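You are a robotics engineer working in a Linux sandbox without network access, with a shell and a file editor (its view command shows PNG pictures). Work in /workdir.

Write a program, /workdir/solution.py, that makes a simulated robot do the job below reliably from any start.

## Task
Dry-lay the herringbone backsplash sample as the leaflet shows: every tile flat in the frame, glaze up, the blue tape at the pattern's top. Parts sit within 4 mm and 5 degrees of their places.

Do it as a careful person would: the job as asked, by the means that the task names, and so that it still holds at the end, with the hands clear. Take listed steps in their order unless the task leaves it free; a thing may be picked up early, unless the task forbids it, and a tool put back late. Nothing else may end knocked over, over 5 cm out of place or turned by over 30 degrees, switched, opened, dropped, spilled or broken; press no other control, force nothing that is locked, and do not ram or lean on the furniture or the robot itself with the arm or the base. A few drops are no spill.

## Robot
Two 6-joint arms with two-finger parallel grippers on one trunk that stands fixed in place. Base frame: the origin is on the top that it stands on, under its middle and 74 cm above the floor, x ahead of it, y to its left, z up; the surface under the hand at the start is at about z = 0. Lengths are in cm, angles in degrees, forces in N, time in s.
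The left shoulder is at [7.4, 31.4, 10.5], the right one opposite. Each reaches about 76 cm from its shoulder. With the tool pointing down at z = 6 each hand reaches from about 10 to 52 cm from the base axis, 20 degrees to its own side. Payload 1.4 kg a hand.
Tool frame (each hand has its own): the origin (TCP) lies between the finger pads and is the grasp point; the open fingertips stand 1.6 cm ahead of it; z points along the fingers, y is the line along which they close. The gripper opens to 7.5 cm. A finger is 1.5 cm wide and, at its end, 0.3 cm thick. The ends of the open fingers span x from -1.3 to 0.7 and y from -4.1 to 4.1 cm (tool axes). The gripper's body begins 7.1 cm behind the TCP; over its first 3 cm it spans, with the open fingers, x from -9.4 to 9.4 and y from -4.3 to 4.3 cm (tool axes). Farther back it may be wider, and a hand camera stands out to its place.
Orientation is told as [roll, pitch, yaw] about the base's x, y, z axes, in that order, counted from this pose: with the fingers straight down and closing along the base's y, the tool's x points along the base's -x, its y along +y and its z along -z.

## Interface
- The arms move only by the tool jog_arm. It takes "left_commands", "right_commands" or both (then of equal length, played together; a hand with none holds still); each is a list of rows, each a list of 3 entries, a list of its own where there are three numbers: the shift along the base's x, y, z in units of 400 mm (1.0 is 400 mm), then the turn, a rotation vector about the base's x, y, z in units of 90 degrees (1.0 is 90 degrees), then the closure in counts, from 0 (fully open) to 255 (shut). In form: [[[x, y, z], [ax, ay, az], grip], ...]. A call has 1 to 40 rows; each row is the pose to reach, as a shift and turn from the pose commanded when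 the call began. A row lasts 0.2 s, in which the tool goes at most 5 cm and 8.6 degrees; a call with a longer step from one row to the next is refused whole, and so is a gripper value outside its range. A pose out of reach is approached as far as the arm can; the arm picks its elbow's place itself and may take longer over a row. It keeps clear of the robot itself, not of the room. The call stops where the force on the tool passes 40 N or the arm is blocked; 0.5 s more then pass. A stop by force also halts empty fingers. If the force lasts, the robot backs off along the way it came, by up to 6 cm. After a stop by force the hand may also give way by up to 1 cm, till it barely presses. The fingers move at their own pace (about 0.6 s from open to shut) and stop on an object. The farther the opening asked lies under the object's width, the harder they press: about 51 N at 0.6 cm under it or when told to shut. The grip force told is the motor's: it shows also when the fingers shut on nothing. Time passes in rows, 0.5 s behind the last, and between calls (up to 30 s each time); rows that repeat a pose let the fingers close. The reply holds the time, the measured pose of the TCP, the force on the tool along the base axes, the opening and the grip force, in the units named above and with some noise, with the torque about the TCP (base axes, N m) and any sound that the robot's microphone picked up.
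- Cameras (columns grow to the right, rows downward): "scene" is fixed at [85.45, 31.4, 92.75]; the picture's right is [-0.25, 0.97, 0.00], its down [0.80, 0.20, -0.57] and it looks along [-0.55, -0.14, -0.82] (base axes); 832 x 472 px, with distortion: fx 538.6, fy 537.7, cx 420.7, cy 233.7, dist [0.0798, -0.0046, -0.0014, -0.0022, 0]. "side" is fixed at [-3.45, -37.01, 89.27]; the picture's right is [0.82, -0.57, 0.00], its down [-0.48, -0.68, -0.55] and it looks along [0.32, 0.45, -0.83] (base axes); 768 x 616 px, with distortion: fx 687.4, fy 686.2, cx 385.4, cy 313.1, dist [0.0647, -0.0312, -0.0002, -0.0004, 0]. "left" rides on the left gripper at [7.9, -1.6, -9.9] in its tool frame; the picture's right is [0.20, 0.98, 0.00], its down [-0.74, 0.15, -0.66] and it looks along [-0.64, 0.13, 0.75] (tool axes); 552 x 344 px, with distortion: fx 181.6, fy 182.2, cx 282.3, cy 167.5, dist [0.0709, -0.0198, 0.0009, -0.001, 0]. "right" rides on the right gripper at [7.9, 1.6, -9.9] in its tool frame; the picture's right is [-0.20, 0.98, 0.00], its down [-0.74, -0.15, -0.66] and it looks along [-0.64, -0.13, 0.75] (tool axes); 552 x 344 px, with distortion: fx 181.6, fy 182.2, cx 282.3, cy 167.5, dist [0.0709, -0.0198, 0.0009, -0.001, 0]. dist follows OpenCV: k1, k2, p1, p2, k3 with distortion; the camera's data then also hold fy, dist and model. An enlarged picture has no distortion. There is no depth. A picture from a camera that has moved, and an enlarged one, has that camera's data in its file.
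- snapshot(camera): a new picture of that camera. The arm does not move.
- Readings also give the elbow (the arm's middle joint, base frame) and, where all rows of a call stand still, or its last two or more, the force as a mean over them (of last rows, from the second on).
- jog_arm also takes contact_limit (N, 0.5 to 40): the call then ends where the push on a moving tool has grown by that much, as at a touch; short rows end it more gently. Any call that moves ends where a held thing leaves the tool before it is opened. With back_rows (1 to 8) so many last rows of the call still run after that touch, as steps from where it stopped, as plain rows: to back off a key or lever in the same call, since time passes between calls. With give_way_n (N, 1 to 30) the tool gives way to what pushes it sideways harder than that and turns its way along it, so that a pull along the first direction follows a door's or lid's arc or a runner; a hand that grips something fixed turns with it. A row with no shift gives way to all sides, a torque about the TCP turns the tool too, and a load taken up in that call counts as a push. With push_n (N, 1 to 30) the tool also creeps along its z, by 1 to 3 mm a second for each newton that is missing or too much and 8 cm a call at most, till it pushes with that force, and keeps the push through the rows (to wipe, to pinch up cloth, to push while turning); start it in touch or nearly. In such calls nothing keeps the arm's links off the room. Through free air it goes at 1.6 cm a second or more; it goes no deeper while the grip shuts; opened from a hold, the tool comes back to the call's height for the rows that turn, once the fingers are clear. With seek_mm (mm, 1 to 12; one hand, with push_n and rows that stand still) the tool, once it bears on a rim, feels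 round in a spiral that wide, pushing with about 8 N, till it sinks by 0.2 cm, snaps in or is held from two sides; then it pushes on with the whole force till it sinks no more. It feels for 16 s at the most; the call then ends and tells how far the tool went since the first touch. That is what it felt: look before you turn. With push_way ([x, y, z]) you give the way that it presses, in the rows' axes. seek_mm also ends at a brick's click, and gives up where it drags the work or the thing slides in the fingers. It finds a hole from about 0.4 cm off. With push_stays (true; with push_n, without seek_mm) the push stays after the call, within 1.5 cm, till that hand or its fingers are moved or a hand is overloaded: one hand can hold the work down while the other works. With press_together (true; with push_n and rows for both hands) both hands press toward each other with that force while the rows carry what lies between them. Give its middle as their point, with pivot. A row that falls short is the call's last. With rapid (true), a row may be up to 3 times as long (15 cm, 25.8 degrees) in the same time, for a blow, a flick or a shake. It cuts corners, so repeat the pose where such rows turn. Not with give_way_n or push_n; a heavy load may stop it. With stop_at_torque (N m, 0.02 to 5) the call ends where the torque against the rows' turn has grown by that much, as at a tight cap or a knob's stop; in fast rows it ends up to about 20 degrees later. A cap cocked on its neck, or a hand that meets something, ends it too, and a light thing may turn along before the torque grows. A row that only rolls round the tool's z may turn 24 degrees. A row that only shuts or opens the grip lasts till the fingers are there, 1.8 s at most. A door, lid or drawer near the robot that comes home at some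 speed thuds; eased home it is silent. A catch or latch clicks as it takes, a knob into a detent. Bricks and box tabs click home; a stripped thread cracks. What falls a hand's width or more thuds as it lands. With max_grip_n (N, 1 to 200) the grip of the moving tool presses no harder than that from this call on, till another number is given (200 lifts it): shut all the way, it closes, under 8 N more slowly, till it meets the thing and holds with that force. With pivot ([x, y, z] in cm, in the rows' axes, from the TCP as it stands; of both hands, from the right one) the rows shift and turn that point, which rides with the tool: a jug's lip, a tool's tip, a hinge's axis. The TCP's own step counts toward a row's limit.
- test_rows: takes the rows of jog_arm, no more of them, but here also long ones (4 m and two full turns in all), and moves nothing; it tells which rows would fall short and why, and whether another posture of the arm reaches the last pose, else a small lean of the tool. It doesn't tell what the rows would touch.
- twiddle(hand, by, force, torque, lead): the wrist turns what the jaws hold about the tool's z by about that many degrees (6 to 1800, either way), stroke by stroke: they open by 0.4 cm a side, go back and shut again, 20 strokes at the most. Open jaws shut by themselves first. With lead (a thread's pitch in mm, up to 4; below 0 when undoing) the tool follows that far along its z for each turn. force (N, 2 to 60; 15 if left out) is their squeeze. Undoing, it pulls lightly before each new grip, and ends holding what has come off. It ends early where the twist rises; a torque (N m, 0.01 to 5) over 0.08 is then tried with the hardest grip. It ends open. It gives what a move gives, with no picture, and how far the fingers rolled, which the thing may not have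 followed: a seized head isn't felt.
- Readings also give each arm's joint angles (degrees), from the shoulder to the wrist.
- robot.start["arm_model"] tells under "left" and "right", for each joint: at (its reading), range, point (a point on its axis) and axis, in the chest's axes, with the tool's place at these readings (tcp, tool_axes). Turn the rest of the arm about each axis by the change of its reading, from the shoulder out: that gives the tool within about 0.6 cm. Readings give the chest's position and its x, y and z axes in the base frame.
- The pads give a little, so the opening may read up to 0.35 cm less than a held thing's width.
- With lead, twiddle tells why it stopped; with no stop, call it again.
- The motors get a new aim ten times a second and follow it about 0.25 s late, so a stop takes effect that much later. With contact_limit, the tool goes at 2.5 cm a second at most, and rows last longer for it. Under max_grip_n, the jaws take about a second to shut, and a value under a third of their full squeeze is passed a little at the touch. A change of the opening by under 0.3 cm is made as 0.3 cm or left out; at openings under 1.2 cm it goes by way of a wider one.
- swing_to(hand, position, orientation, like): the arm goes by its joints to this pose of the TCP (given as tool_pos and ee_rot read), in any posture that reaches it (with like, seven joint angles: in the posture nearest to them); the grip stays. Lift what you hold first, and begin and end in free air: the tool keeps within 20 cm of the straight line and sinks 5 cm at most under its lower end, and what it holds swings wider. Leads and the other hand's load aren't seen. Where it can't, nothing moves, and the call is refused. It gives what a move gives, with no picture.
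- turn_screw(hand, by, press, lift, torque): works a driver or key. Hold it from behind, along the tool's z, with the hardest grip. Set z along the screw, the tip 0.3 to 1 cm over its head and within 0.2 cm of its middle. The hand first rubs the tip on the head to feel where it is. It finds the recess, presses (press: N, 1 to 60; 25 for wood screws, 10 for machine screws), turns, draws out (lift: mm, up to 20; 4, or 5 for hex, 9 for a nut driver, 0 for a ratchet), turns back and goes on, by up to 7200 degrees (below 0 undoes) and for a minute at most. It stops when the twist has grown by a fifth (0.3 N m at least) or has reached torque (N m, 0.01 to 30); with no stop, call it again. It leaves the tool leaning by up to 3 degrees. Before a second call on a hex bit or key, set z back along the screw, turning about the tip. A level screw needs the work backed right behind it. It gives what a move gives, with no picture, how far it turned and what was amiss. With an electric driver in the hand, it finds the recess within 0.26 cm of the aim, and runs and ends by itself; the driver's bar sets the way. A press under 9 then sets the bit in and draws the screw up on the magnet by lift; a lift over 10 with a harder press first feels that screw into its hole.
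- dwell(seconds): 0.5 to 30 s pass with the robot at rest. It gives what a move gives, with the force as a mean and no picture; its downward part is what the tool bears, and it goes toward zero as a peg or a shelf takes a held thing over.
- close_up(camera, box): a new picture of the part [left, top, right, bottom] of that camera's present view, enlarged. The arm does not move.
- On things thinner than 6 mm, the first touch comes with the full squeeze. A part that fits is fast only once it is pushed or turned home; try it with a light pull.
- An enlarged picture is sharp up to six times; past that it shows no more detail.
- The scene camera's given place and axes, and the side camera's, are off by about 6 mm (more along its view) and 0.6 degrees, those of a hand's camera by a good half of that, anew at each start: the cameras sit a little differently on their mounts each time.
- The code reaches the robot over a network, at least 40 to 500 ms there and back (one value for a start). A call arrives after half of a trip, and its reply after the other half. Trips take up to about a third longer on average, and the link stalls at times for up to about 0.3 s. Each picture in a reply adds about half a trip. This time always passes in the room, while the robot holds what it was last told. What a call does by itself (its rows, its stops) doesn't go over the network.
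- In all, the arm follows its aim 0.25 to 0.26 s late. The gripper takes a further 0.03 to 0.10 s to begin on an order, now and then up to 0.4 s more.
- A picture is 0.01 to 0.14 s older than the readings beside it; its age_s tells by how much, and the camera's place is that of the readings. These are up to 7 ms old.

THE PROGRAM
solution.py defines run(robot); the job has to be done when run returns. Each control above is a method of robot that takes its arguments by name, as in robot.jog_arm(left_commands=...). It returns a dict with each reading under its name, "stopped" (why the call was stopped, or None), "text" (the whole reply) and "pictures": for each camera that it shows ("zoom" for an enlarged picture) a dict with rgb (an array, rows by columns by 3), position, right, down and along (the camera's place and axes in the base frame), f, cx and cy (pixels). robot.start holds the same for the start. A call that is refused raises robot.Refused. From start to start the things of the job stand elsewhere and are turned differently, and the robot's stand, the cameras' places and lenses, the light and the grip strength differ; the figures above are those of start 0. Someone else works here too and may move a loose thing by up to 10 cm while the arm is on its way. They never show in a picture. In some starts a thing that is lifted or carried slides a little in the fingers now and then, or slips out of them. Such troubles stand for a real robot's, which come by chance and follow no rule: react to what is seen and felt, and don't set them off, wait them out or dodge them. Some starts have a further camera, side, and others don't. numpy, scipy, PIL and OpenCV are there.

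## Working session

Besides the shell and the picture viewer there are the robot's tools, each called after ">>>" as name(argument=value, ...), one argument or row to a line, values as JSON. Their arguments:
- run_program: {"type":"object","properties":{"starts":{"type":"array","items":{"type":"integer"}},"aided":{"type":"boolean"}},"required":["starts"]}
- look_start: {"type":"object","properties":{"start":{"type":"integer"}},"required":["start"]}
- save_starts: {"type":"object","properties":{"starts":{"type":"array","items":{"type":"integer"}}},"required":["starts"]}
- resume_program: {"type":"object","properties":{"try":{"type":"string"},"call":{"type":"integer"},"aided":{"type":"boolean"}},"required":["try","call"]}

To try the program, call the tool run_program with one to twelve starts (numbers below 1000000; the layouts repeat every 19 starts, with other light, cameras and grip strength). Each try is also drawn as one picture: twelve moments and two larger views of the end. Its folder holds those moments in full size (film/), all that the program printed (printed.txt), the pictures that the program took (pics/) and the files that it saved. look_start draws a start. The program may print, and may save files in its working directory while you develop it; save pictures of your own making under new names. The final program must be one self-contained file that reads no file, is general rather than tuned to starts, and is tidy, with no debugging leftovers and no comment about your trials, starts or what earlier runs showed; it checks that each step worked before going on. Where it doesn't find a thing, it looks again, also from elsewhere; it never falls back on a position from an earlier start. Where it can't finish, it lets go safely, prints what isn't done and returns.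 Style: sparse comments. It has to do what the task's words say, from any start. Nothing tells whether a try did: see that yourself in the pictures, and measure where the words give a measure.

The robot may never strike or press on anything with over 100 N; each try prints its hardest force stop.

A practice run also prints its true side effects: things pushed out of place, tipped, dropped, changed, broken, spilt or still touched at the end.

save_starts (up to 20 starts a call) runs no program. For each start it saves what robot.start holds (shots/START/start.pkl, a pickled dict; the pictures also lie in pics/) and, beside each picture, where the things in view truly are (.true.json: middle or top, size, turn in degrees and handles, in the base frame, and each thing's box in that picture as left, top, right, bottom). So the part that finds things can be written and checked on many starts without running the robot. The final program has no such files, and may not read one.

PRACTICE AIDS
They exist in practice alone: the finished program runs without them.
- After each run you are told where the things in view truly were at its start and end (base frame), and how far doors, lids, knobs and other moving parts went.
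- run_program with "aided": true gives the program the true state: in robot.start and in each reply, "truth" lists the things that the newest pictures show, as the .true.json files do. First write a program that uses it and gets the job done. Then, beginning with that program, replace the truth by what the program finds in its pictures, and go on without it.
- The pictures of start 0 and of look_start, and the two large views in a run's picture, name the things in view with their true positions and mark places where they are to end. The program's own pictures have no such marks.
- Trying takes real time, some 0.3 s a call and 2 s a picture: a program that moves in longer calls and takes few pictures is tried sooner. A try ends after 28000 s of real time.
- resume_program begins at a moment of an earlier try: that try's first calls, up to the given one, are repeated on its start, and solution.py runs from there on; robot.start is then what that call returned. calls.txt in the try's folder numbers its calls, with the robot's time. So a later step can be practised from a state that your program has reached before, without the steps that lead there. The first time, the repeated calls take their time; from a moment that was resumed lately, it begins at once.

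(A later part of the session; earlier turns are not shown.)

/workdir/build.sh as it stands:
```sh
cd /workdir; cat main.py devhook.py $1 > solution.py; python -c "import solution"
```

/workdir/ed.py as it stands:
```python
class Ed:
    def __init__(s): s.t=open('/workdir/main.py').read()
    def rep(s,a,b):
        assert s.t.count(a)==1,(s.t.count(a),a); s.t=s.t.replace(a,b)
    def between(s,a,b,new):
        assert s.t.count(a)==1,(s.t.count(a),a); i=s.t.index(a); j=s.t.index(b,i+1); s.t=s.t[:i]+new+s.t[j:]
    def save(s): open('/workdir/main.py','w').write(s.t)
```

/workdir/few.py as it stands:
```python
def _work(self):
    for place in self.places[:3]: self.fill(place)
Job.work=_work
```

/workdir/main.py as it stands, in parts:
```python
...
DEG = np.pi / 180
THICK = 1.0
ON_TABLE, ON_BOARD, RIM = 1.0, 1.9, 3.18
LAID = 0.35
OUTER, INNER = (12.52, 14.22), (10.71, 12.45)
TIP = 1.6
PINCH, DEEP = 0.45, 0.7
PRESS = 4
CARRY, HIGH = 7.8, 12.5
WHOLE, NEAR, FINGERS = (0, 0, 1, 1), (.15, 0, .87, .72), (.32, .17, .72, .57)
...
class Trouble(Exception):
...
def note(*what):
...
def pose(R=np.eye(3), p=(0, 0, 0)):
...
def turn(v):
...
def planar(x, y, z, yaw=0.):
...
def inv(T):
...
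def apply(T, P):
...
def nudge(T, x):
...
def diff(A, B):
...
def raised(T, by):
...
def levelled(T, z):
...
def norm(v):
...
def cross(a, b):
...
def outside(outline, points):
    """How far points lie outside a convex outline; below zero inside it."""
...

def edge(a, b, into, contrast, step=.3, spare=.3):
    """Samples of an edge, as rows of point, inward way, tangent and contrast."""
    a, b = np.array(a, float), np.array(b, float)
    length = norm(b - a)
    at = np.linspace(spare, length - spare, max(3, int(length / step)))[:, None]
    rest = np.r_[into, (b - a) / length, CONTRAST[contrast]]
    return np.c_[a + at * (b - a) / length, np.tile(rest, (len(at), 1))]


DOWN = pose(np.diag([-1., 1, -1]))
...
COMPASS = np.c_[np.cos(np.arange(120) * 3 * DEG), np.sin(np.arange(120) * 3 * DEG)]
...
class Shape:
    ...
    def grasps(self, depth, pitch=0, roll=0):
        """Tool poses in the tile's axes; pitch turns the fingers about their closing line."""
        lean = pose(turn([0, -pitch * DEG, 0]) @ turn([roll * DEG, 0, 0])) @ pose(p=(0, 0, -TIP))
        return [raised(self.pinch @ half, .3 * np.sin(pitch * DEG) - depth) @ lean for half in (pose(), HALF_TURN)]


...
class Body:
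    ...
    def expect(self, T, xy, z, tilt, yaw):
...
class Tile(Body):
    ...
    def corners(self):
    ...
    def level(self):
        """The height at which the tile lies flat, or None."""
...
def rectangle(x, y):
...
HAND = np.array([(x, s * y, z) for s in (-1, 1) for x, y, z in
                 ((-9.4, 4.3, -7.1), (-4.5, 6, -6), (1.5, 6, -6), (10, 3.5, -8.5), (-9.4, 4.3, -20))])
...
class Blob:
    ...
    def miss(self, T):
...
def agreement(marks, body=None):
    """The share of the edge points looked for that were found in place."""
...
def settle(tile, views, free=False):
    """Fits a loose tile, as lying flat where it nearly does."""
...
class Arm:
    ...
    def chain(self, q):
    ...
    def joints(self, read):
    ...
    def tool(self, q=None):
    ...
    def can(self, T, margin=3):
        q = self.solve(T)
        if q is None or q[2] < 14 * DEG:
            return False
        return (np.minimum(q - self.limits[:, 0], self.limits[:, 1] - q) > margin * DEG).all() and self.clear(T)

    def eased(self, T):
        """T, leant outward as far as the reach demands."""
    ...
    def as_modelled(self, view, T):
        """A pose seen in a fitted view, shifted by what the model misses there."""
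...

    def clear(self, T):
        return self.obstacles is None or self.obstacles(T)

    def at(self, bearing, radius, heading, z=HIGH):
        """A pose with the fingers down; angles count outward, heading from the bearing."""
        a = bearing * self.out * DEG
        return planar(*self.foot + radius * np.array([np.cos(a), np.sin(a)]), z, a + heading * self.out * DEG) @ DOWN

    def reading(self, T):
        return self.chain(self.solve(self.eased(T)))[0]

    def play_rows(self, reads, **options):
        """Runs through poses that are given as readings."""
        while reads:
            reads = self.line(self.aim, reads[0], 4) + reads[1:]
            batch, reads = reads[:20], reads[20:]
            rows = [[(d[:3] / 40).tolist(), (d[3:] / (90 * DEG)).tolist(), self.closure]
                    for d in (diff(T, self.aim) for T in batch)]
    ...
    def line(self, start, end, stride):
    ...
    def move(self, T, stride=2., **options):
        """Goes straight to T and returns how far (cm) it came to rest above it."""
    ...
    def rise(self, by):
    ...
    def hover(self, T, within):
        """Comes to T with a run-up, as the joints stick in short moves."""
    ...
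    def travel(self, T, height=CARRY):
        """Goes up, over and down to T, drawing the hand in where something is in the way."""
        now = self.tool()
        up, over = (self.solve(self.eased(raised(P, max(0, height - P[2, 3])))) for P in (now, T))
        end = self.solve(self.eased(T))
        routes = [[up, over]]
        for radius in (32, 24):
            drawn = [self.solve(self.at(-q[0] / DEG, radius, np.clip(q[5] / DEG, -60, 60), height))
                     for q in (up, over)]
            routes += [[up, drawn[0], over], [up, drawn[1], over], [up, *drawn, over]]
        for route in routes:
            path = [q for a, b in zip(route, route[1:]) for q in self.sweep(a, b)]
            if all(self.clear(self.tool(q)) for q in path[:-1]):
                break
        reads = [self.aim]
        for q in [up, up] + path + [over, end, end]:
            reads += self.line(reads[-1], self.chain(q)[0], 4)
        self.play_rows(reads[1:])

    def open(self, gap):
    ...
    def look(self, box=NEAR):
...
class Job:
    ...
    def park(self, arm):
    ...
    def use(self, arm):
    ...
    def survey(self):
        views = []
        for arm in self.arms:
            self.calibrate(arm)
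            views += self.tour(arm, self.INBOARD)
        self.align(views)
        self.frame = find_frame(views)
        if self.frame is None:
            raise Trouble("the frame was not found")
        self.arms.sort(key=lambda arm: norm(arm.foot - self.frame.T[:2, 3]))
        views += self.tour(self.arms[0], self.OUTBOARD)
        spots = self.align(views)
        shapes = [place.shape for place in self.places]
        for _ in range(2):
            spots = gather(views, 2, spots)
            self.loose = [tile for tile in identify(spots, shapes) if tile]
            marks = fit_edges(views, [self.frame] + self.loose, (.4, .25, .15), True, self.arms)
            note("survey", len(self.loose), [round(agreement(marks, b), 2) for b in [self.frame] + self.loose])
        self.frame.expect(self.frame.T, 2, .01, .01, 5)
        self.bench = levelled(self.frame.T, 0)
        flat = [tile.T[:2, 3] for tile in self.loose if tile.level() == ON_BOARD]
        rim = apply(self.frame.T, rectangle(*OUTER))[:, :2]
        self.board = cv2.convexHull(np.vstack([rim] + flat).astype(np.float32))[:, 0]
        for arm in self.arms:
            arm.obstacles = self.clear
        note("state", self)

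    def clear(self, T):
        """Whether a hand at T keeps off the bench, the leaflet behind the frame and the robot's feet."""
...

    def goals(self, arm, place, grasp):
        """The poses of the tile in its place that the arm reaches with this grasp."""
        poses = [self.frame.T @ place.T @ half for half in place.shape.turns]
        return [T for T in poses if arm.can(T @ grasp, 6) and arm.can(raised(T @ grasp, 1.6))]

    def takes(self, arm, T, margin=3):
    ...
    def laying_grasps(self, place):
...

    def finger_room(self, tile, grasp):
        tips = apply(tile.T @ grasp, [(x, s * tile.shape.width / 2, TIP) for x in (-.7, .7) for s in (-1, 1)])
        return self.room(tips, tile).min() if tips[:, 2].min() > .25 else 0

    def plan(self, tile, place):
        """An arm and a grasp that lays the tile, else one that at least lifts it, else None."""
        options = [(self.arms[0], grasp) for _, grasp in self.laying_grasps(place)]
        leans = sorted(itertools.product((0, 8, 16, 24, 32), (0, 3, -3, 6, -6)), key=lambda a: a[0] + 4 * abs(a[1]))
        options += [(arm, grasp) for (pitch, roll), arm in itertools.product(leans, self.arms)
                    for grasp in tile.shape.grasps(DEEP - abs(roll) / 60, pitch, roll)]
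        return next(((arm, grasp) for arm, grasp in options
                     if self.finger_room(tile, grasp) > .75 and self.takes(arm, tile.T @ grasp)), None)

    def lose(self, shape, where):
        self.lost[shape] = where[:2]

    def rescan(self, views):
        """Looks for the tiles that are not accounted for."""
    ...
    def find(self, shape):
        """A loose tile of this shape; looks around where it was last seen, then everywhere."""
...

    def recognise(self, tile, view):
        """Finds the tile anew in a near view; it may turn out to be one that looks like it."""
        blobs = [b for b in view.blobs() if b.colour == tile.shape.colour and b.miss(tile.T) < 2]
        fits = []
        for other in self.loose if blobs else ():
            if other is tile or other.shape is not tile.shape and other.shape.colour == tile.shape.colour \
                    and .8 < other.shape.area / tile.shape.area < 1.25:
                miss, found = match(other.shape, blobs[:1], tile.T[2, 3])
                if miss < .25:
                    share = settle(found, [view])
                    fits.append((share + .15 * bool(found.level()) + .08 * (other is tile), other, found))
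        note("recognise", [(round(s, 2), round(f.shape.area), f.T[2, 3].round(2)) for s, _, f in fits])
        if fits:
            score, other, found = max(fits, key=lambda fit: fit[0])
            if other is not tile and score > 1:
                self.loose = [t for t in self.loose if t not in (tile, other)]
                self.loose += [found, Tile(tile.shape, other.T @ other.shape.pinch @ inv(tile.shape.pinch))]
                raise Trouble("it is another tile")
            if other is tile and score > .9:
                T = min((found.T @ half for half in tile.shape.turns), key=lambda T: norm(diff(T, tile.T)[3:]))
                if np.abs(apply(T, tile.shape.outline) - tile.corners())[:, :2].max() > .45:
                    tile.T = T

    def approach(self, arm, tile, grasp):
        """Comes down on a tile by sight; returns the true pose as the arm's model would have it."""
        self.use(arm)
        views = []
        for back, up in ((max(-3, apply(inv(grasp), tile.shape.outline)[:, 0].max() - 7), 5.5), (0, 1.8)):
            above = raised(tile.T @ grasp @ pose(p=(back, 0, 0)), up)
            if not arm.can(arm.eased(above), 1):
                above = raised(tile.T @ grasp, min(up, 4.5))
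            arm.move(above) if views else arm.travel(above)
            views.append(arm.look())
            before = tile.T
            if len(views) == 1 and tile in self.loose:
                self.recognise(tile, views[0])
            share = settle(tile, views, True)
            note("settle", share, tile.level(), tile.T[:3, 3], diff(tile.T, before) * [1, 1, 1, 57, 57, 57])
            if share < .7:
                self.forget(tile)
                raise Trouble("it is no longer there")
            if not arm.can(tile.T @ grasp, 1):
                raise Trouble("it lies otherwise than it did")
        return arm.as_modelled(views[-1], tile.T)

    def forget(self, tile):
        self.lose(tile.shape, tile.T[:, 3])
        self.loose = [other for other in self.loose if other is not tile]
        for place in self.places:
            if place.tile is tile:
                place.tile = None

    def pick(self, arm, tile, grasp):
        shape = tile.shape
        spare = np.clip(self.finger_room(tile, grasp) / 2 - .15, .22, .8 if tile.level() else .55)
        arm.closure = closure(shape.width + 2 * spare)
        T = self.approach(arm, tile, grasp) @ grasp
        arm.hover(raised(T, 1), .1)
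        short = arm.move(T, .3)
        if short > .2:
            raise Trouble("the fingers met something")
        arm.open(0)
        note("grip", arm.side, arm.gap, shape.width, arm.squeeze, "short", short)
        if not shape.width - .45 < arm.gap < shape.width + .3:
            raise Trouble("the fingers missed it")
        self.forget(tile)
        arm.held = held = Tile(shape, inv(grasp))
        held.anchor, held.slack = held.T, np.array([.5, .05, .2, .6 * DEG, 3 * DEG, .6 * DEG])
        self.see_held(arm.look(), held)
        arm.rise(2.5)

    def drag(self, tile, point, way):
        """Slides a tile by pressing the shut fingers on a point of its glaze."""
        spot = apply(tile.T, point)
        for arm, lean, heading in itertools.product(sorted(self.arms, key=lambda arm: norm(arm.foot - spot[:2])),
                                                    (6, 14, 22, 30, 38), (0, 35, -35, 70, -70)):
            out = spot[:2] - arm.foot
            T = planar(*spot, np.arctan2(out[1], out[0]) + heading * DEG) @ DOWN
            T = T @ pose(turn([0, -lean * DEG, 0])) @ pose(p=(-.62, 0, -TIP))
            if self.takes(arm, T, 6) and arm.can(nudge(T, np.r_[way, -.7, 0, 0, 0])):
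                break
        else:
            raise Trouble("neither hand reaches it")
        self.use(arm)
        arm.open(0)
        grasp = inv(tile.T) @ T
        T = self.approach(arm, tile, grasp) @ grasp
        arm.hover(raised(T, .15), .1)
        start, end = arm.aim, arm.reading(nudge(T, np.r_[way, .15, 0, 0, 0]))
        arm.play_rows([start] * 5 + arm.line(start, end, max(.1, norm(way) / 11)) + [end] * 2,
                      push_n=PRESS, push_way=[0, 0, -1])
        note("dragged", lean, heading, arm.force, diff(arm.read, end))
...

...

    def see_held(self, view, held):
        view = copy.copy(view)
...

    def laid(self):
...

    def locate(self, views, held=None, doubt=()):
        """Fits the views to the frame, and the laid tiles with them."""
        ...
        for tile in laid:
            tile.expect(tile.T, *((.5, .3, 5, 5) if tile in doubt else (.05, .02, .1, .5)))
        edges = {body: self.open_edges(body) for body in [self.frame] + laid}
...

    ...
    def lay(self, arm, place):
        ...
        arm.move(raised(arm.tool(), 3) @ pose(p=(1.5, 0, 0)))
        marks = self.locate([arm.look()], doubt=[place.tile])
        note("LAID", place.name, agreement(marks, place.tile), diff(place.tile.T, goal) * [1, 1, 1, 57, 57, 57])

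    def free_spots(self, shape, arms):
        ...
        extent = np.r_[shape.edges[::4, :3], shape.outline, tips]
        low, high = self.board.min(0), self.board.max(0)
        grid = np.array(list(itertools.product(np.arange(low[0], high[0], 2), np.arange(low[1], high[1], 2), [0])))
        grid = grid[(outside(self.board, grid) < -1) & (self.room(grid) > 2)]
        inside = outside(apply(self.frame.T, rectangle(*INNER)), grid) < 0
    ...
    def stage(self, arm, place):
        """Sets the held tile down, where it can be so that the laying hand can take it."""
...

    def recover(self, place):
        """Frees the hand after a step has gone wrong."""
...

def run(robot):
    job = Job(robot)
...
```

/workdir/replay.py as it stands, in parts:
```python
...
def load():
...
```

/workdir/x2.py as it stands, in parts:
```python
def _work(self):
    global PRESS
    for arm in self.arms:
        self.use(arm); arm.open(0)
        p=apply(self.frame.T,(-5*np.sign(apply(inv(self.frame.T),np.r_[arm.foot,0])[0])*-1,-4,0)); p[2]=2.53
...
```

```bash
cd /workdir && for d in runs/017*; do sed -n '/ survey/,$p' $d/log.txt | grep -vE "settle|recognise|survey" | cut -c1-330; echo; done
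```

```text
72 touch white 0 -0.35 short 0.23 tip by sight -0.1 by model -0.18 [-0.5  1.4  6.2]
74 touch white 0 -0.5 short 0.37 tip by sight -0.11 by model -0.19 [ 2.  -2.2 11.8]
86 touch white 5 -0.35 short 0.22 tip by sight -0.1 by model -0.14 [-0.7 -0.4  3.9]
88 touch white 5 -0.5 short 0.34 tip by sight -0.11 by model -0.17 [1.  3.1 7.9]
96 touch teal 0 -0.35 short 0.22 tip by sight -0.11 by model -0.12 [1.6 4.1 7.5]
98 touch teal 0 -0.5 short 0.34 tip by sight -0.12 by model -0.15 [ 3.   3.6 10.7]
109 touch teal 5 -0.35 short 0.22 tip by sight -0.11 by model -0.16 [ 3.7 -0.7  6.8]
111 touch teal 5 -0.5 short 0.34 tip by sight -0.12 by model -0.19 [ 3.  -2.5  9.9]
cpu 9

73 touch white 0 -0.35 short 0.26 tip by sight -0.07 by model -0.12 [3.  3.5 7.9]
75 touch white 0 -0.5 short 0.38 tip by sight -0.09 by model -0.15 [0.4 0.3 9.4]
84 touch white 5 -0.35 short 0.18 tip by sight -0.15 by model -0.14 [2.7 0.5 5.7]
86 touch white 5 -0.5 short 0.3 tip by sight -0.15 by model -0.17 [-0.6  0.3  5.9]
95 touch teal 0 -0.35 short 0.19 tip by sight -0.08 by model -0.13 [ 0.9 -6.   7.1]
97 touch teal 0 -0.5 short 0.31 tip by sight -0.09 by model -0.16 [ 0.9 -5.6  8.8]
106 touch teal 5 -0.35 short 0.2 tip by sight -0.09 by model -0.18 [2.8 1.8 6.4]
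108 touch teal 5 -0.5 short 0.32 tip by sight -0.12 by model -0.21 [-0.5 -0.1  7.1]
111 own 0 3 left hand would fall short: row 1 (row 1: the arm would meet the robot's body; short by 7.5 cm and 0.0 degrees; no clear posture reaches the last pose from here)
112 own 0 8 left hand would fall short: row 1 (row 1: the arm would meet the robot's body; short by 4.0 cm and 0.0 degrees; no clear posture reaches the last pose from here; it does with the tool turned by [25.0, 17.0, 0.0] degrees about the base axes)
114 own 45 3 left hand would fall short: row 1 (row 1: the arm would meet the robot's body; short by 0.9 cm and 0.0 degrees; no clear posture reaches the last pose from here; it does with the tool turned by [-8.0, 12.0, 1.0] degrees about the base axes)
115 own 45 8 left hand would fall short: row 1 (row 1: the arm would meet the robot's body; short by 0.4 cm and 0.0 degrees; no clear posture reaches the last pose from here; it does with the tool turned by [-8.0, 12.0, 1.0] degrees about the base axes)
117 own 90 3 left hand would fall short: row 1 (row 1: the arm would meet the robot's body; short by 3.2 cm and 0.0 degrees; no clear posture reaches the last pose from here; it does with the tool turned by [-17.0, 25.0, 2.0] degrees about the base axes)
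118 own 90 8 left hand would fall short: row 1 (row 1: the arm would meet the robot's body; short by 0.4 cm and 0.0 degrees; no clear posture reaches the last pose from here; it does with the tool turned by [-8.0, 12.0, 1.0] degrees about the base axes)
120 own 115 3 left hand would fall short: row 1 (row 1: the arm would meet the robot's body; short by 3.9 cm and 0.0 degrees; no clear posture reaches the last pose from here; it does with the tool turned by [-7.0, 29.0, 1.0] degrees about the base axes)
121 own 115 8 left hand would fall short: row 1 (row 1: the arm would meet the robot's body; short by 1.4 cm and 0.0 degrees; no clear posture reaches the last pose from here)
124 own -45 3 left hand would fall short: row 1 (row 1: the arm would meet the robot's body; short by 2.4 cm and 0.0 degrees; no clear posture reaches the last pose from here; it does with the tool turned by [-8.0, 12.0, 1.0] degrees about the base axes)
125 own -45 8 every row is in reach
127 own -90 3 left hand would fall short: row 1 (row 1: the arm would meet the robot's body; short by 2.0 cm and 0.0 degrees; no clear posture reaches the last pose from here; it does with the tool turned by [3.0, 15.0, 1.0] degrees about the base axes)
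128 own -90 8 every row is in reach
130 own -115 3 left hand would fall short: row 1 (row 1: the arm would meet the robot's body; short by 3.3 cm and 0.0 degrees; no clear posture reaches the last pose from here; it does with the tool turned by [18.0, 24.0, 1.0] degrees about the base axes)
131 own -115 8 left hand would fall short: row 1 (row 1: the arm would meet the robot's body; short by 1.1 cm and 0.0 degrees; no clear posture reaches the last pose from here; it does with the tool turned by [9.0, 12.0, 0.0] degrees about the base axes)
133 pole 0 24 left hand would fall short: row 1 (row 1: the arm would meet the robot's body; short by 2.6 cm and 7.0 degrees; no clear posture reaches the last pose from here; it does with the tool turned by [-29.0, 6.0, -1.0] degrees about the base axes)
135 pole 0 32 left hand would fall short: row 1 (row 1: the arm would meet the robot's body; short by 3.7 cm and 7.0 degrees; no clear posture reaches the last pose from here)
137 pole 0 42 left hand would fall short: row 1 (row 1: the arm would meet the robot's body; short by 0.7 cm and 1.0 degrees; no clear posture reaches the last pose from here; it does with the tool turned by [3.0, 15.0, 0.0] degrees about the base axes)
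139 pole 60 24 every row is in reach
141 pole 60 32 left hand would fall short: row 1 (row 1: the arm would meet the robot's body; short by 5.8 cm and 12.0 degrees; no clear posture reaches the last pose from here)
143 pole 60 42 every row is in reach
146 pole -60 24 left hand would fall short: row 1 (row 1: the arm would meet the robot's body; short by 4.9 cm and 13.0 degrees; no clear posture reaches the last pose from here; it does with the tool turned by [-13.0, -27.0, -1.0] degrees about the base axes)
148 pole -60 32 left hand would fall short: row 1 (row 1: the arm would meet the robot's body; short by 8.5 cm and 16.0 degrees; no clear posture reaches the last pose from here)
150 pole -60 42 every row is in reach
cpu 10
```

```bash
cd /workdir && sed -n '/^81 draw/,/^97/p' runs/016_start13/log.txt | cut -c1-200; python - <<'EOF'
import pickle,numpy as np
r=pickle.load(open('runs/016_start13/rec.pkl','rb'))
for i in range(85,91):
    n,k,o=r['calls'][i]; print(i+1,n,o.get('time'),o.get('right_tool_pos'),o.get('right_wrist_force'),o.get('stopped'))
EOF
python vw.py runs/016_start13 84 86 92 95 97; python - <<'EOF'
import cv2
EOF
```

```text
81 draw [ 15.84 -42.58   1.8 ] [-0.14  0.    0.99] [ 20.1  -40.67   2.39] [ 5.31 -1.42] [[ 13.3  -40.02   1.43]
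 [  9.66 -43.64   0.92]
 [ 10.79 -44.79   1.08]
 [ 20.61 -44.88   2.47]
 [ 20.65 -40.08   2.47]]
85 recognise [((0.72), 47, (1.57)), ((0.72), 47, (1.57)), ((1.08), 46, (1.73))]
85 settle 1.0 None [ 15.87 -42.56   1.74] [ 0.03  0.02 -0.06 -0.71  0.28 -0.29]
87 settle 1.0 None [ 15.85 -42.57   1.73] [-0.02 -0.01 -0.01 -0.23  0.14 -0.12]
89 dragged 6 0 [-1.4  1.5  0.6] [ 0.03  0.03 -1.4   0.    0.   -0.  ]
92 rescan 1 1 []
92 draw [53.02  7.9   1.35] [ 0.5  -0.11  0.86] [51.7   8.18  2.15] [-5.31  1.42] [[53.21  4.19  0.78]
 [54.83 11.14  0.72]
 [51.03  8.37  2.56]]
97 recognise []
86 jog_arm 136.2 [20.57, -41.55, 6.07] [0.7, -0.2, 1.4] None
87 close_up None None None None
88 jog_arm 138.1 [20.7, -41.57, 4.21] [-0.2, 0.7, 1.3] None
89 jog_arm 142.5 [26.16, -42.82, 2.83] [-1.4, 1.5, 0.6] None
90 jog_arm 144.1 [26.16, -42.97, 5.64] [0.3, 0.8, -0.6] None
91 jog_arm 146.2 [24.3, -47.47, 9.61] [-1.1, 2.0, 0.1] None
```

View /workdir/viz/z.png

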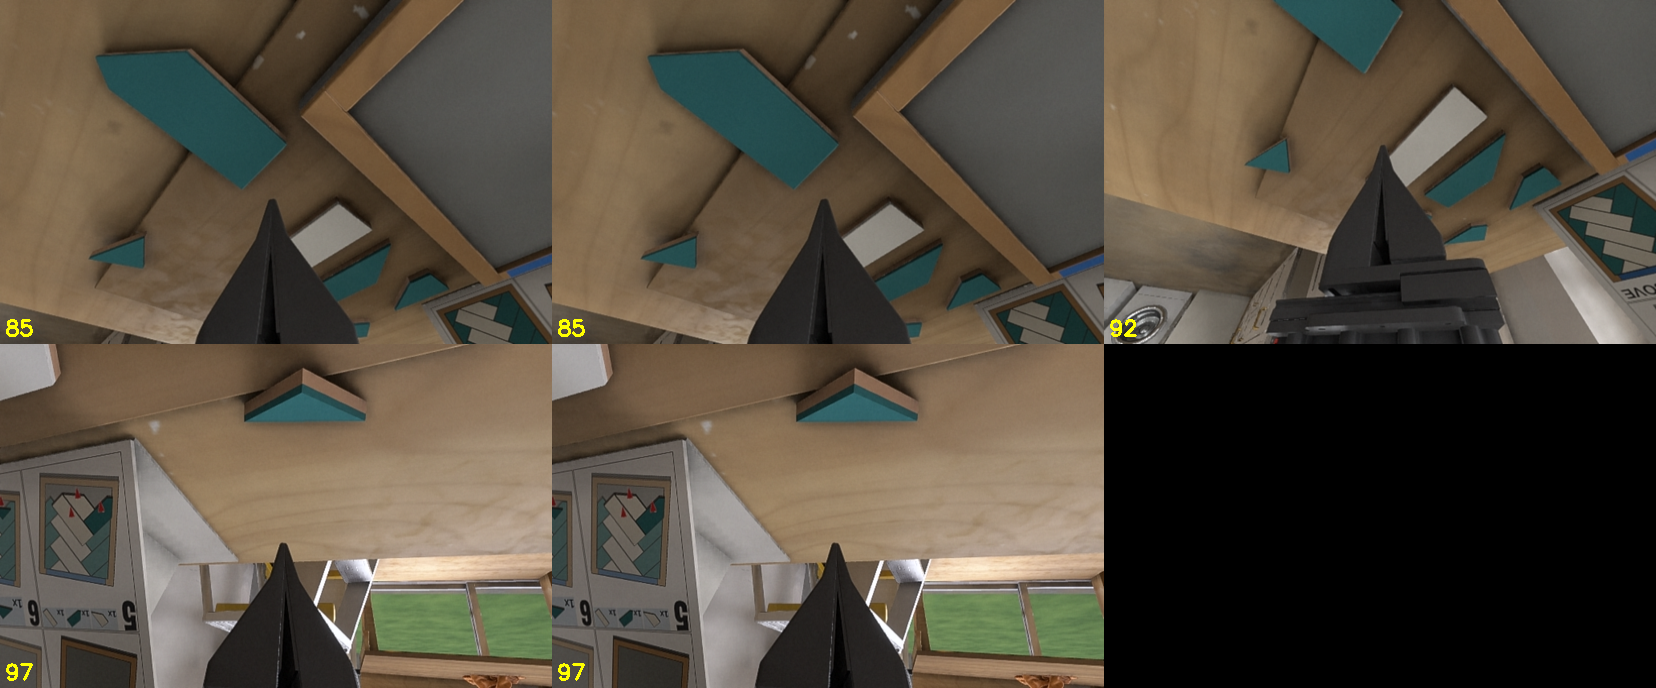

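```bash
cd /workdir
python - <<'EOF'
from ed import Ed
e=Ed()
e.rep("TIP = 1.6\n","TIP = 1.5\n")
e.rep("PRESS = 4\n","PRESS = 0.2\n")
e.rep("OUTER, INNER = (12.52, 14.22), (10.71, 12.45)","OUTER, INNER, BOARD = (12.52, 14.22), (10.71, 12.45), (44, 17.5)")
e.rep("        return (np.minimum(q - self.limits[:, 0], self.limits[:, 1] - q) > margin * DEG).all() and self.clear(T)",
      "        return (np.minimum(q - self.limits[:, 0], self.limits[:, 1] - q) > margin * DEG).all() and self.clear(q)")
e.rep('''    def clear(self, T):
        return self.obstacles is None or self.obstacles(T)
''','''    def clear(self, q):
        """Whether the arm keeps off the robot's feet, its pole and the things on the bench."""
        (read, _, joints), T = self.chain(q), self.tool(q)
        for P in (apply(read, HAND), apply(T, HAND)):
            if min(apart(P, self.foot), apart(P, self.foot * [1, -1]), apart(P, (0, 0)) + 1.3) < 6.3:
                return False
        return apart(joints[:4], (0, 0)) > 8.5 and (self.obstacles is None or self.obstacles(T))
''')
e.rep("all(self.clear(self.tool(q)) for q in path[:-1])","all(self.clear(q) for q in path[:-1])")
e.rep('''def edge(a, b, into''','''def apart(points, spot):
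    """How far a spot lies, in plan, outside the hull of these points."""
    hull = cv2.convexHull(points[:, :2].astype(np.float32))
    return -cv2.pointPolygonTest(hull, tuple(map(float, spot)), True)


def edge(a, b, into''')
e.between("        flat = [tile.T[:2, 3] for tile","        for arm in self.arms:\n            arm.obstacles",'''        self.board = apply(self.bench, rectangle(*BOARD))
''')
e.between("    def clear(self, T):\n        \"\"\"Whether a hand","    def goals(",'''    def clear(self, T):
        """Whether a hand at T keeps off the bench and the leaflet behind the frame."""
        x, y, z = apply(inv(self.bench) @ T, HAND).T
        return z.min() > 3.2 and not ((np.abs(x) < 24) & (y > 19 + .45 * z)).any()

    def room(self, points, tile=None):
        """How far points are from the frame's rim and from whatever else is in this tile's way."""
        outer, inner = (apply(self.frame.T, rectangle(*size)) for size in (OUTER, INNER))
        gaps = [np.maximum(outside(outer, points), -outside(inner, points))]
        low = tile.corners()[:, 2].min() if tile else 0
        gaps += [outside(other.corners(), points) for other in self.loose + self.laid()
                 if other is not tile and other.corners()[:, 2].max() > low - .8]
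        if tile and tile.level() == ON_TABLE:
            gaps.append(outside(self.board, points))
        return np.min(gaps, 0)

''')
e.between("    def finger_room(","    def lose(",'''    def finger_room(self, tile, grasp):
        tips = apply(tile.T @ grasp, [(x, s * tile.shape.width / 2, TIP) for x in (-.7, 0, .7) for s in (-1, 1)])
        return self.room(tips, tile).min() if tips[:, 2].min() > .05 else 0

    def plan(self, tile, place):
        """Arms and grasps that lay the tile, then those that at least lift it."""
        options = [(self.arms[0], grasp) for _, grasp in self.laying_grasps(place) if tile.level()]
        leans = sorted(itertools.product((0, 8, -8, 16, 24, 32), (0, 3, -3, 6, -6)),
                       key=lambda lean: abs(lean[0]) + 4 * abs(lean[1]))
        options += [(arm, grasp) for (pitch, roll), arm in itertools.product(leans, self.arms)
                    for grasp in tile.shape.grasps(DEEP - abs(roll) / 60, pitch, roll)]
        return ((arm, grasp) for arm, grasp in options
                if self.finger_room(tile, grasp) > .75 and self.takes(arm, tile.T @ grasp))

''')
e.rep(".3 * np.sin(pitch * DEG) - depth",".3 * np.sin(abs(pitch) * DEG) - depth")
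e.rep("    def lose(self, shape, where):\n        self.lost[shape] = where[:2]\n\n","")
e.rep("self.lose(tile.shape, tile.T[:, 3])","self.lost[tile.shape] = tile.T[:2, 3]")
e.between("    def recognise(","        fits = []",'''    def recognise(self, tile, arm, view):
        """Finds the tile anew from above; it may turn out to be one that looks like it."""
        for box in (None, WHOLE):
            view = arm.look(box) if box else view
            blobs = [b for b in view.blobs() if b.colour == tile.shape.colour and b.miss(tile.T) < 2.2]
            if blobs:
                break
''')
e.between("    def approach(","    def forget(",'''    def approach(self, arm, tile, target):
        """Comes down by sight toward target(tile's pose); returns that pose as the arm's model has it."""
        self.use(arm)
        views = []
        for up in (5.5, 1.8):
            T = target(tile.T)
            back = 0 if views else max(-3, apply(inv(T), tile.corners())[:, 0].max() - 7)
            poses = [T @ pose(p=(back, 0, -up)), raised(T @ pose(p=(back, 0, 0)), up), raised(T, min(up, 4))]
            above = next((P for P in poses if arm.can(arm.eased(P), 1)), poses[-1])
            arm.move(above) if views else arm.travel(above)
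            views.append(arm.look())
            before = tile.T
            if len(views) == 1:
                self.recognise(tile, arm, views[0])
            share = settle(tile, views, True)
            note("settle", share, tile.level(), tile.T[:3, 3], diff(tile.T, before) * [1, 1, 1, 57, 57, 57])
            if share < .7:
                self.forget(tile)
                raise Trouble("it is no longer there")
            if not arm.can(target(tile.T), 1) or norm(diff(target(tile.T), T)[3:]) > 25 * DEG:
                raise Trouble("it lies otherwise than it did")
        return arm.as_modelled(views[-1], tile.T)

''')
e.rep('''        T = self.approach(arm, tile, grasp) @ grasp
        arm.hover(raised(T, 1), .1)
        short = arm.move(T, .3)
''','''        T = self.approach(arm, tile, lambda T: T @ grasp)
        arm.hover(T @ raised(grasp, 1), .1)
        short = arm.move(T @ grasp, .3)
''')
e.between("    def drag(self","    def see_held(",'''    def presser(self, spot, way, arms):
        """An arm, and the tool's pose about a fingertip, for pressing on a spot and drawing it that way."""
        for arm, lean, heading in itertools.product(sorted(arms, key=lambda arm: norm(arm.foot - spot[:2])),
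                                                    (5, 14, 22, 30, 38), (0, 35, -35, 70, -70, 105, -105)):
            out = spot[:2] - arm.foot
            tip = planar(0, 0, 0, np.arctan2(out[1], out[0]) + heading * DEG) @ DOWN
            tip = tip @ pose(turn([0, -lean * DEG, 0])) @ pose(p=(-.62, 0, -TIP))
            if self.takes(arm, pose(p=spot) @ tip, 6) and arm.can(pose(p=spot + [*way, -.6]) @ tip):
                return arm, tip
        raise Trouble("neither hand reaches it")

    def drag(self, arm, tip, path):
        """Slides a tile by pressing the shut fingers on its glaze along a path."""
        arm.hover(pose(p=path[0] + [0, 0, .3]) @ tip, .08)
        reads = [arm.aim]
        for point in [path[0]] + [point - [0, 0, PRESS] for point in path[1:]]:
            reads += arm.line(reads[-1], arm.reading(pose(p=point) @ tip), .3)
            reads.append(reads[-1])
        arm.play_rows(reads[1:])
        note("dragged", arm.force, diff(arm.read, reads[-1])[:3])
        arm.rise(3)

    def overhangs(self, tile):
        return not tile.level() and tile.corners()[:, 2].min() < ON_TABLE + .45

    def flattened(self, tile, T):
        """The pose of an overhanging tile when it is tipped flat on the board's edge."""
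        if not self.overhangs(tile):
            return T
        slope = np.r_[T[:2, 2], 0] / norm(T[:2, 2])
        base = apply(T, (0, 0, -THICK))
        downhill = cross(cross(T[:3, 2], slope), T[:3, 2])
        pivot = base + downhill * (ON_BOARD - THICK - base[2]) / downhill[2]
        R = turn(cross(slope, np.array([0, 0, 1.])) * np.arccos(T[2, 2]))
        return pose(R, pivot - R @ pivot) @ T

    def draw_out(self, tile):
        """Drags a tile that the fingers can't take: onto the board, toward the arm and into the open."""
        point, uphill = np.zeros(3), -tile.T[:2, 2] * -.3
        if self.overhangs(tile):
            inset = tile.shape.edges[:, :3] + min(1, .04 * tile.shape.area) * tile.shape.edges[:, 3:6]
            inset = inset[outside(tile.shape.outline, inset) < -.95 * min(1, .04 * tile.shape.area)]
            point, uphill = inset[apply(tile.T, inset)[:, 2].argmax()], -tile.T[:2, 2] / norm(tile.T[:2, 2])
        flat = self.flattened(tile, tile.T)
        home = min((arm.foot for arm in self.arms), key=lambda foot: norm(foot - flat[:2, 3]))
        rim = apply(flat, tile.shape.edges[::3, :3])[:, :2]

        def worth(way):
            path = self.room(rim + np.linspace(.25, 1, 4)[:, None, None] * way, tile).min(1)
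            spill = 0 if tile.level() == ON_TABLE else max(0, outside(self.board, flat[:2, 3] + way) + 2)
            return 4 * min(path.min(), .3) + min(path[-1], 2) + .3 * uphill @ way - 2 * spill \\
                - .2 * abs(norm(flat[:2, 3] + way - home) - 32)

        way = max((reach * way for reach in (2.5, 4, 5.5) for way in COMPASS[::5]), key=worth)
        note("draw", tile.T[:3, 3], tile.T[:3, 2], apply(tile.T, point), apply(flat, point), way)
        arm, tip = self.presser(apply(tile.T, point), way, self.arms)
        self.use(arm)
        arm.open(0)
        T = self.approach(arm, tile, lambda T: pose(p=apply(T, point)) @ tip)
        down = apply(self.flattened(tile, T), point)
        tile.T = nudge(self.flattened(tile, tile.T), np.r_[way, 0, 0, 0, 0])
        self.drag(arm, tip, [apply(T, point), down, down + [*way, 0]])

''')
e.rep("np.zeros(3), -tile.T[:2, 2] * -.3","np.zeros(3), 5 * tile.T[:2, 2]")
e.rep("point, uphill = np.zeros(3)","point, slope = np.zeros(3)")
e.rep("point, uphill = inset[","point, slope = inset[")
e.rep(".3 * uphill @ way",".3 * slope @ way")
e.rep('''        marks = self.locate([arm.look()], doubt=[place.tile])
        note("LAID", place.name, agreement(marks, place.tile), diff(place.tile.T, goal) * [1, 1, 1, 57, 57, 57])
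''','''        self.check(place, [arm.look()])

    def astray(self, place):
        """How far a laid tile's corners are from their places: sideways and upward."""
        tile = place.tile
        goal = min((self.frame.T @ place.T @ half for half in place.shape.turns), key=lambda T: norm(diff(T, tile.T)[3:]))
        error = tile.corners() - apply(goal, tile.shape.outline)
        return error[:, :2], error[:, 2]

    def views_of(self, point):
        """Near views of a spot in the frame from different sides."""
        arm, views = self.arms[0], []
        self.use(arm)
        arm.open(1)
        out = point - arm.foot
        headings = [np.arctan2(out[1], out[0]) + h * DEG for h in np.arange(-105, 106, 15)]
        poses = [arm.eased(planar(*point, 10, h) @ DOWN @ pose(p=(-2, 0, 0))) for h in headings]
        poses = [T for T in poses if arm.can(T, 1)]
        for T in poses[::max(1, (len(poses) - 1) // 2)][:3]:
            arm.travel(T)
            views.append(arm.look())
        return views

    def check(self, place, views):
        """Makes sure that a tile lies flat in its place, and slides it there if it doesn't."""
        tile = place.tile
        for attempt in range(5):
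            share = agreement(self.locate(views, doubt=[tile]), tile)
            side, up = self.astray(place)
            flat = np.ptp(up) < .4 and abs(up.mean()) < .35
            if flat:
                tile.T = levelled(tile.T, RIM + LAID)
                share = agreement(self.locate(views, doubt=[tile], flat=True), tile)
                side = self.astray(place)[0]
            note("LAID", place.name, len(views), share, side.mean(0), norm(side).max(), up)
            if flat and share > .8 and norm(side).max() < .2 + .03 * attempt:
                return
            if len(views) > 1:
                if share < .6 or norm(side).max() > 1.5:
                    break
                self.mend(place, views[-1])
            views = self.views_of(tile.T[:2, 3])
        self.forget(tile)
        if share > .6:
            self.loose.append(tile)
        raise Trouble("it doesn't lie in its place")

    def mend(self, place, view):
        tile, arm = place.tile, self.arms[0]
        side, up = self.astray(place)
        weights = norm(side) ** 4 / (norm(side) ** 4).sum()
        point, way = .6 * weights @ tile.shape.outline, -(.6 * weights @ side + .4 * side.mean(0))
        arm, tip = self.presser(apply(tile.T, point), way, [arm])
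        arm.open(0)
        spot = apply(tile.T, point)
        arm.travel(pose(p=spot + [0, 0, 2]) @ tip)
        view = arm.look()
        self.locate([view])
        spot = apply(arm.as_modelled(view, tile.T), point)
        end = spot + [*way * (1 + .08 / norm(way)), 0]
        note("mend", point, way)
        self.drag(arm, tip, [spot, spot, end, end - [0, 0, max(0, .6 * weights @ up + .4 * up.mean())]])
        tile.T = levelled(nudge(tile.T, np.r_[way / 2, 0, 0, 0, 0]), RIM + LAID)
''')
e.rep("def locate(self, views, held=None, doubt=()):","def locate(self, views, held=None, doubt=(), flat=False):")
e.rep("tile.expect(tile.T, *((.5, .3, 5, 5) if tile in doubt else (.05, .02, .1, .5)))",
      "slack = (.05, .02, .1, .5) if tile not in doubt else (.5, .02, .1, 5) if flat else (.5, .3, 5, 5)\n            tile.expect(tile.T, *slack)")
e.rep("low, high = self.board.min(0), self.board.max(0)","low, high = self.board.min(0), self.board.max(0)")
e.rep("(outside(self.board, grid) < -1) & (self.room(grid) > 2)","(outside(self.board, grid) < -3.5) & (self.room(grid) > 2)")
e.between("    def recover(self","def run(robot)",'''    def recover(self):
        """Frees the hand after a step has gone wrong."""
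        arm = self.busy
        if arm.held and arm.gap < arm.held.shape.width - .6:
            self.lost[arm.held.shape], arm.held = arm.tool()[:2, 3], None
        if not arm.held and arm.gap > 1:
            arm.open(min(7.5, arm.gap + .4))
        arm.rise(max(.5, CARRY - arm.tool()[2, 3]))

    def can_lay(self, arm, place, leeway):
        depths = -apply(inv(arm.held.T), [(-.6, 0, TIP), (.7, 0, TIP)])[:, 2]
        return arm is self.arms[0] and depths.max() < .66 + leeway and self.goals(arm, place, inv(arm.held.T))

    def fill(self, place):
        """Fetches and lays a place's tile; troubles lead to other grasps."""
        troubles = 0
        for step in range(24):
            try:
                if troubles > self.handled:
                    self.handled = troubles
                    self.recover()
                arm = self.busy
                if place.tile:
                    return
                if arm.held:
                    self.lay(arm, place) if step < 20 and self.can_lay(arm, place, .02 * step) else self.stage(arm, place)
                    continue
                tile = self.find(place.shape) if step < 18 else None
                if tile is None:
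                    return
                plans = list(itertools.islice(self.plan(tile, place), troubles // 2 * 3 + 1))
                note("PICK", place.name, plans and plans[-1][0].side, tile.T[:3, 3], tile.level())
                if plans and (troubles % 4 > 1 or not self.overhangs(tile)):
                    self.pick(plans[-1][0], tile, plans[-1][1])
                else:
                    self.draw_out(tile)
            except (Trouble, self.robot.Refused) as trouble:
                note("TROUBLE", trouble)
                troubles += 1

    def review(self):
        """Looks the whole sample over; returns the places whose tiles are in doubt."""
        views = [view for y in (5, -5) for view in self.views_of(apply(self.frame.T, (0, y, 0))[:2])]
        marks = self.locate(views, doubt=self.laid())
        doubts = []
        for place in self.places:
            if place.tile:
                side, up = self.astray(place)
                note("final", place.name, agreement(marks, place.tile), side.mean(0), norm(side).max(), up.min(), up.max())
                if agreement(marks, place.tile) < .7 or norm(side).max() > .33 or np.ptp(up) > .4 or up.mean() > .35:
                    doubts.append(place)
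        return doubts

    def work(self):
        for _ in range(3):
            for place in self.places:
                self.handled = 0
                self.fill(place)
            doubts = self.review()
            for place in doubts:
                try:
                    self.check(place, self.views_of(place.tile.T[:2, 3]))
                except Trouble:
                    self.recover()
            if not doubts and all(place.tile for place in self.places):
                break
        self.park(self.arms[0])
        note("state", self)


''')
e.save()
EOF
sed -i 's/    for place in self.places\[:3\]: self.fill(place)/    for place in self.places[:3]: self.handled=0; self.fill(place)/' few.py; sh build.sh
cat > lg.py <<'EOF'
import sys,re
for d in sys.argv[1:]:
    L=open(d+'/log.txt').read().split('\n'); print('=====',d)
    rel=[l for l in L if ' release ' in l]; laid=[l for l in L if ' LAID ' in l]
    for i,l in enumerate(L):
        w=l.split()
        if len(w)<2: continue
        if w[1] in('TROUBLE','KEYS','draw','dragged','rescan','mend') or not w[0].isdigit(): print(l[:190])
        elif w[1]=='LAID' and (' 3 ' in l[:50] or ' 2 ' in l[:50]): print(l[:150])
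        elif w[1]=='survey' and (w[2]!='14'): print(l[:150])
    fin=[re.findall(r'\] ([-\d.]+) ([-\d.]+) ([-\d.]+)$',l)[0] for l in L if ' final ' in l]
    print('stagings',sum(' stage ' in l for l in L),'release attempts',''.join(l.split()[2] for l in rel),'final side',' '.join(f[0] for f in fin[-14:]), 'up',min([float(f[1]) for f in fin] or [0]),max([float(f[2]) for f in fin] or [0]))
EOF
```

```text
(no output)
```

>>> run_program(
  starts=[0,2,13],
  aided=true,
)

```text
start 0: the program ran to its end; ended at 1391 s after 924 calls; force stops 0; side effects: none; picture: runs/018_start0/film.png
truly, at the start (base frame, cm): tile sample frame middle [29.5, 19.5, 2.1], turned -90.0 degrees; white triangle tile middle [23.1, 60.5, 1.4], turned -31.0 degrees; teal triangle tile middle [48.9, 53.1, 0.9], turned -140.0 degrees; teal cut tile middle [35.3, -20.6, 1.4], turned 140.0 degrees; white cut tile middle [33.5, 42.7, 1.4], turned -90.0 degrees; teal cut tile middle [33.5, -2.4, 1.4], turned -90.0 degrees; teal cut tile middle [41.5, 0.1, 1.4], turned -90.0 degrees; white whole tile middle [25.5, 42.7, 1.4], turned -90.0 degrees; teal cut tile middle [15.3, 43.4, 1.4], turned 55.0 degrees; teal cut tile middle [46.4, -11.7, 1.4], turned -98.0 degrees; white whole tile middle [25.5, -3.7, 1.4], turned -90.0 degrees; teal cut tile middle [13.7, -2.0, 1.4], turned -149.0 degrees; white cut tile middle [41.5, 40.2, 1.4], turned -90.0 degrees; teal triangle tile middle [14.2, -16.3, 1.4], turned 153.0 degrees; teal triangle tile middle [37.1, 57.4, 1.4], turned 107.0 degrees; tile parts board middle [29.5, 19.5, 0.5], turned -90.0 degrees
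truly, at the end (base frame, cm): tile sample frame middle [29.5, 19.5, 2.1], turned -90.0 degrees; white triangle tile middle [41.8, 14.3, 3.0], turned 45.0 degrees; teal triangle tile middle [18.6, 10.2, 3.0], turned 135.0 degrees; teal cut tile middle [38.8, 10.3, 3.0], turned -45.0 degrees; white cut tile middle [38.3, 17.8, 3.0], turned 45.0 degrees; teal cut tile middle [28.8, 27.4, 3.0], turned -45.0 degrees; teal cut tile middle [32.2, 9.8, 3.0], turned -45.0 degrees; white whole tile middle [31.4, 17.7, 3.0], turned -135.0 degrees; teal cut tile middle [35.7, 27.4, 3.0], turned -45.0 degrees; teal cut tile middle [25.1, 9.8, 3.0], turned -45.0 degrees; white whole tile middle [24.2, 17.9, 3.0], turned 45.0 degrees; teal cut tile middle [15.2, -3.0, 1.4], turned 45.0 degrees; white cut tile middle [18.9, 19.5, 3.0], turned 45.0 degrees; teal triangle tile middle [40.7, 28.8, 3.0], turned -45.0 degrees; teal triangle tile middle [17.1, 24.8, 3.0], turned -45.0 degrees; tile parts board middle [29.5, 19.5, 0.5], turned -90.0 degrees

start 2: the program ran to its end; ended at 7993 s after 5389 calls; force stops 5, the hardest at 87 N; side effects: none; picture: runs/018_start2/film.png
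truly, at the start (base frame, cm): tile sample frame middle [29.5, 14.5, 2.1], turned -90.0 degrees; white triangle tile middle [18.4, 55.2, 1.4], turned -13.0 degrees; teal triangle tile middle [48.8, 51.9, 0.9], turned -120.0 degrees; teal cut tile middle [33.5, -19.7, 1.4], turned -90.0 degrees; white cut tile middle [33.5, 37.7, 1.4], turned -90.0 degrees; teal cut tile middle [33.5, -7.4, 1.4], turned -90.0 degrees; teal cut tile middle [41.5, -4.9, 1.4], turned -90.0 degrees; white whole tile middle [23.8, 40.9, 1.4], turned 119.0 degrees; teal cut tile middle [13.4, 42.1, 1.4], turned -81.0 degrees; teal cut tile middle [43.8, -17.1, 1.4], turned -90.0 degrees; white whole tile middle [25.5, -8.7, 1.4], turned -90.0 degrees; teal cut tile middle [15.1, -5.2, 1.4], turned 103.0 degrees; white cut tile middle [41.5, 35.2, 1.4], turned -90.0 degrees; teal triangle tile middle [-2.1, -14.6, 0.5], turned 171.0 degrees; teal triangle tile middle [30.6, 57.6, 1.4], turned -43.0 degrees; tile parts board middle [29.5, 14.5, 0.5], turned -90.0 degrees
truly, at the end (base frame, cm): tile sample frame middle [29.4, 14.4, 2.1], turned -90.0 degrees; white triangle tile middle [41.8, 9.2, 3.0], turned 45.0 degrees; teal triangle tile middle [18.2, 5.0, 3.0], turned 135.0 degrees; teal cut tile middle [38.8, 5.2, 3.0], turned -44.0 degrees; white cut tile middle [38.2, 12.5, 3.0], turned 47.0 degrees; teal cut tile middle [28.6, 22.5, 3.0], turned -45.0 degrees; teal cut tile middle [31.5, 4.8, 3.0], turned -46.0 degrees; white whole tile middle [25.0, 12.1, 3.8], turned -137.0 degrees; teal cut tile middle [35.8, 22.5, 3.0], turned -44.0 degrees; teal cut tile middle [24.9, 4.6, 3.0], turned -45.0 degrees; white whole tile middle [24.0, 13.2, 4.7], turned 43.0 degrees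; teal cut tile middle [22.0, 22.1, 3.0], turned -45.0 degrees; white cut tile middle [18.7, 14.4, 3.0], turned 45.0 degrees; teal triangle tile middle [21.8, 9.2, 3.0], turned 44.0 degrees; teal triangle tile middle [17.0, 19.9, 3.0], turned -45.0 degrees; tile parts board middle [29.5, 14.5, 0.5], turned -90.0 degrees

start 13: the program ran to its end; ended at 3889 s after 2198 calls; force stops 0; side effects: none; picture: runs/018_start13/film.png
truly, at the start (base frame, cm): tile sample frame middle [34.5, -25.5, 2.1], turned -90.0 degrees; white triangle tile middle [30.0, 13.9, 1.4], turned 48.0 degrees; teal triangle tile middle [52.5, 7.7, 1.4], turned 79.0 degrees; teal cut tile middle [38.5, -59.7, 1.4], turned -90.0 degrees; white cut tile middle [38.5, -2.3, 1.4], turned -90.0 degrees; teal cut tile middle [38.5, -47.4, 1.4], turned -90.0 degrees; teal cut tile middle [46.5, -44.9, 1.4], turned -90.0 degrees; white whole tile middle [30.5, -2.3, 1.4], turned -90.0 degrees; teal cut tile middle [22.5, -3.6, 1.4], turned -90.0 degrees; teal cut tile middle [49.4, -57.4, 1.4], turned -130.0 degrees; white whole tile middle [30.5, -48.7, 1.4], turned -90.0 degrees; teal cut tile middle [15.8, -42.4, 1.2], turned 0.0 degrees; white cut tile middle [46.5, -4.8, 1.4], turned -90.0 degrees; teal triangle tile middle [18.0, -59.4, 1.4], turned -114.0 degrees; teal triangle tile middle [41.7, 15.4, 1.4], turned -170.0 degrees; tile parts board middle [34.5, -25.5, 0.5], turned -90.0 degrees
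truly, at the end (base frame, cm): tile sample frame middle [34.5, -25.5, 2.1], turned -90.0 degrees; white triangle tile middle [46.8, -30.6, 3.0], turned 45.0 degrees; teal triangle tile middle [52.5, 7.7, 1.3], turned 81.0 degrees; teal cut tile middle [43.7, -34.7, 3.0], turned -45.0 degrees; white cut tile middle [43.2, -27.3, 3.0], turned 45.0 degrees; teal cut tile middle [33.6, -17.5, 3.0], turned -45.0 degrees; teal cut tile middle [37.1, -35.3, 3.0], turned -45.0 degrees; white whole tile middle [29.2, -27.2, 3.0], turned -135.0 degrees; teal cut tile middle [40.6, -17.6, 3.0], turned -45.0 degrees; teal cut tile middle [30.1, -35.3, 3.0], turned -45.0 degrees; white whole tile middle [36.3, -27.3, 3.0], turned 45.0 degrees; teal cut tile middle [26.9, -18.1, 3.0], turned -45.0 degrees; white cut tile middle [23.9, -25.4, 3.0], turned 45.0 degrees; teal triangle tile middle [45.5, -16.2, 3.0], turned -45.0 degrees; teal triangle tile middle [22.1, -20.2, 3.0], turned -45.0 degrees; tile parts board middle [34.5, -25.5, 0.5], turned -90.0 degrees
```

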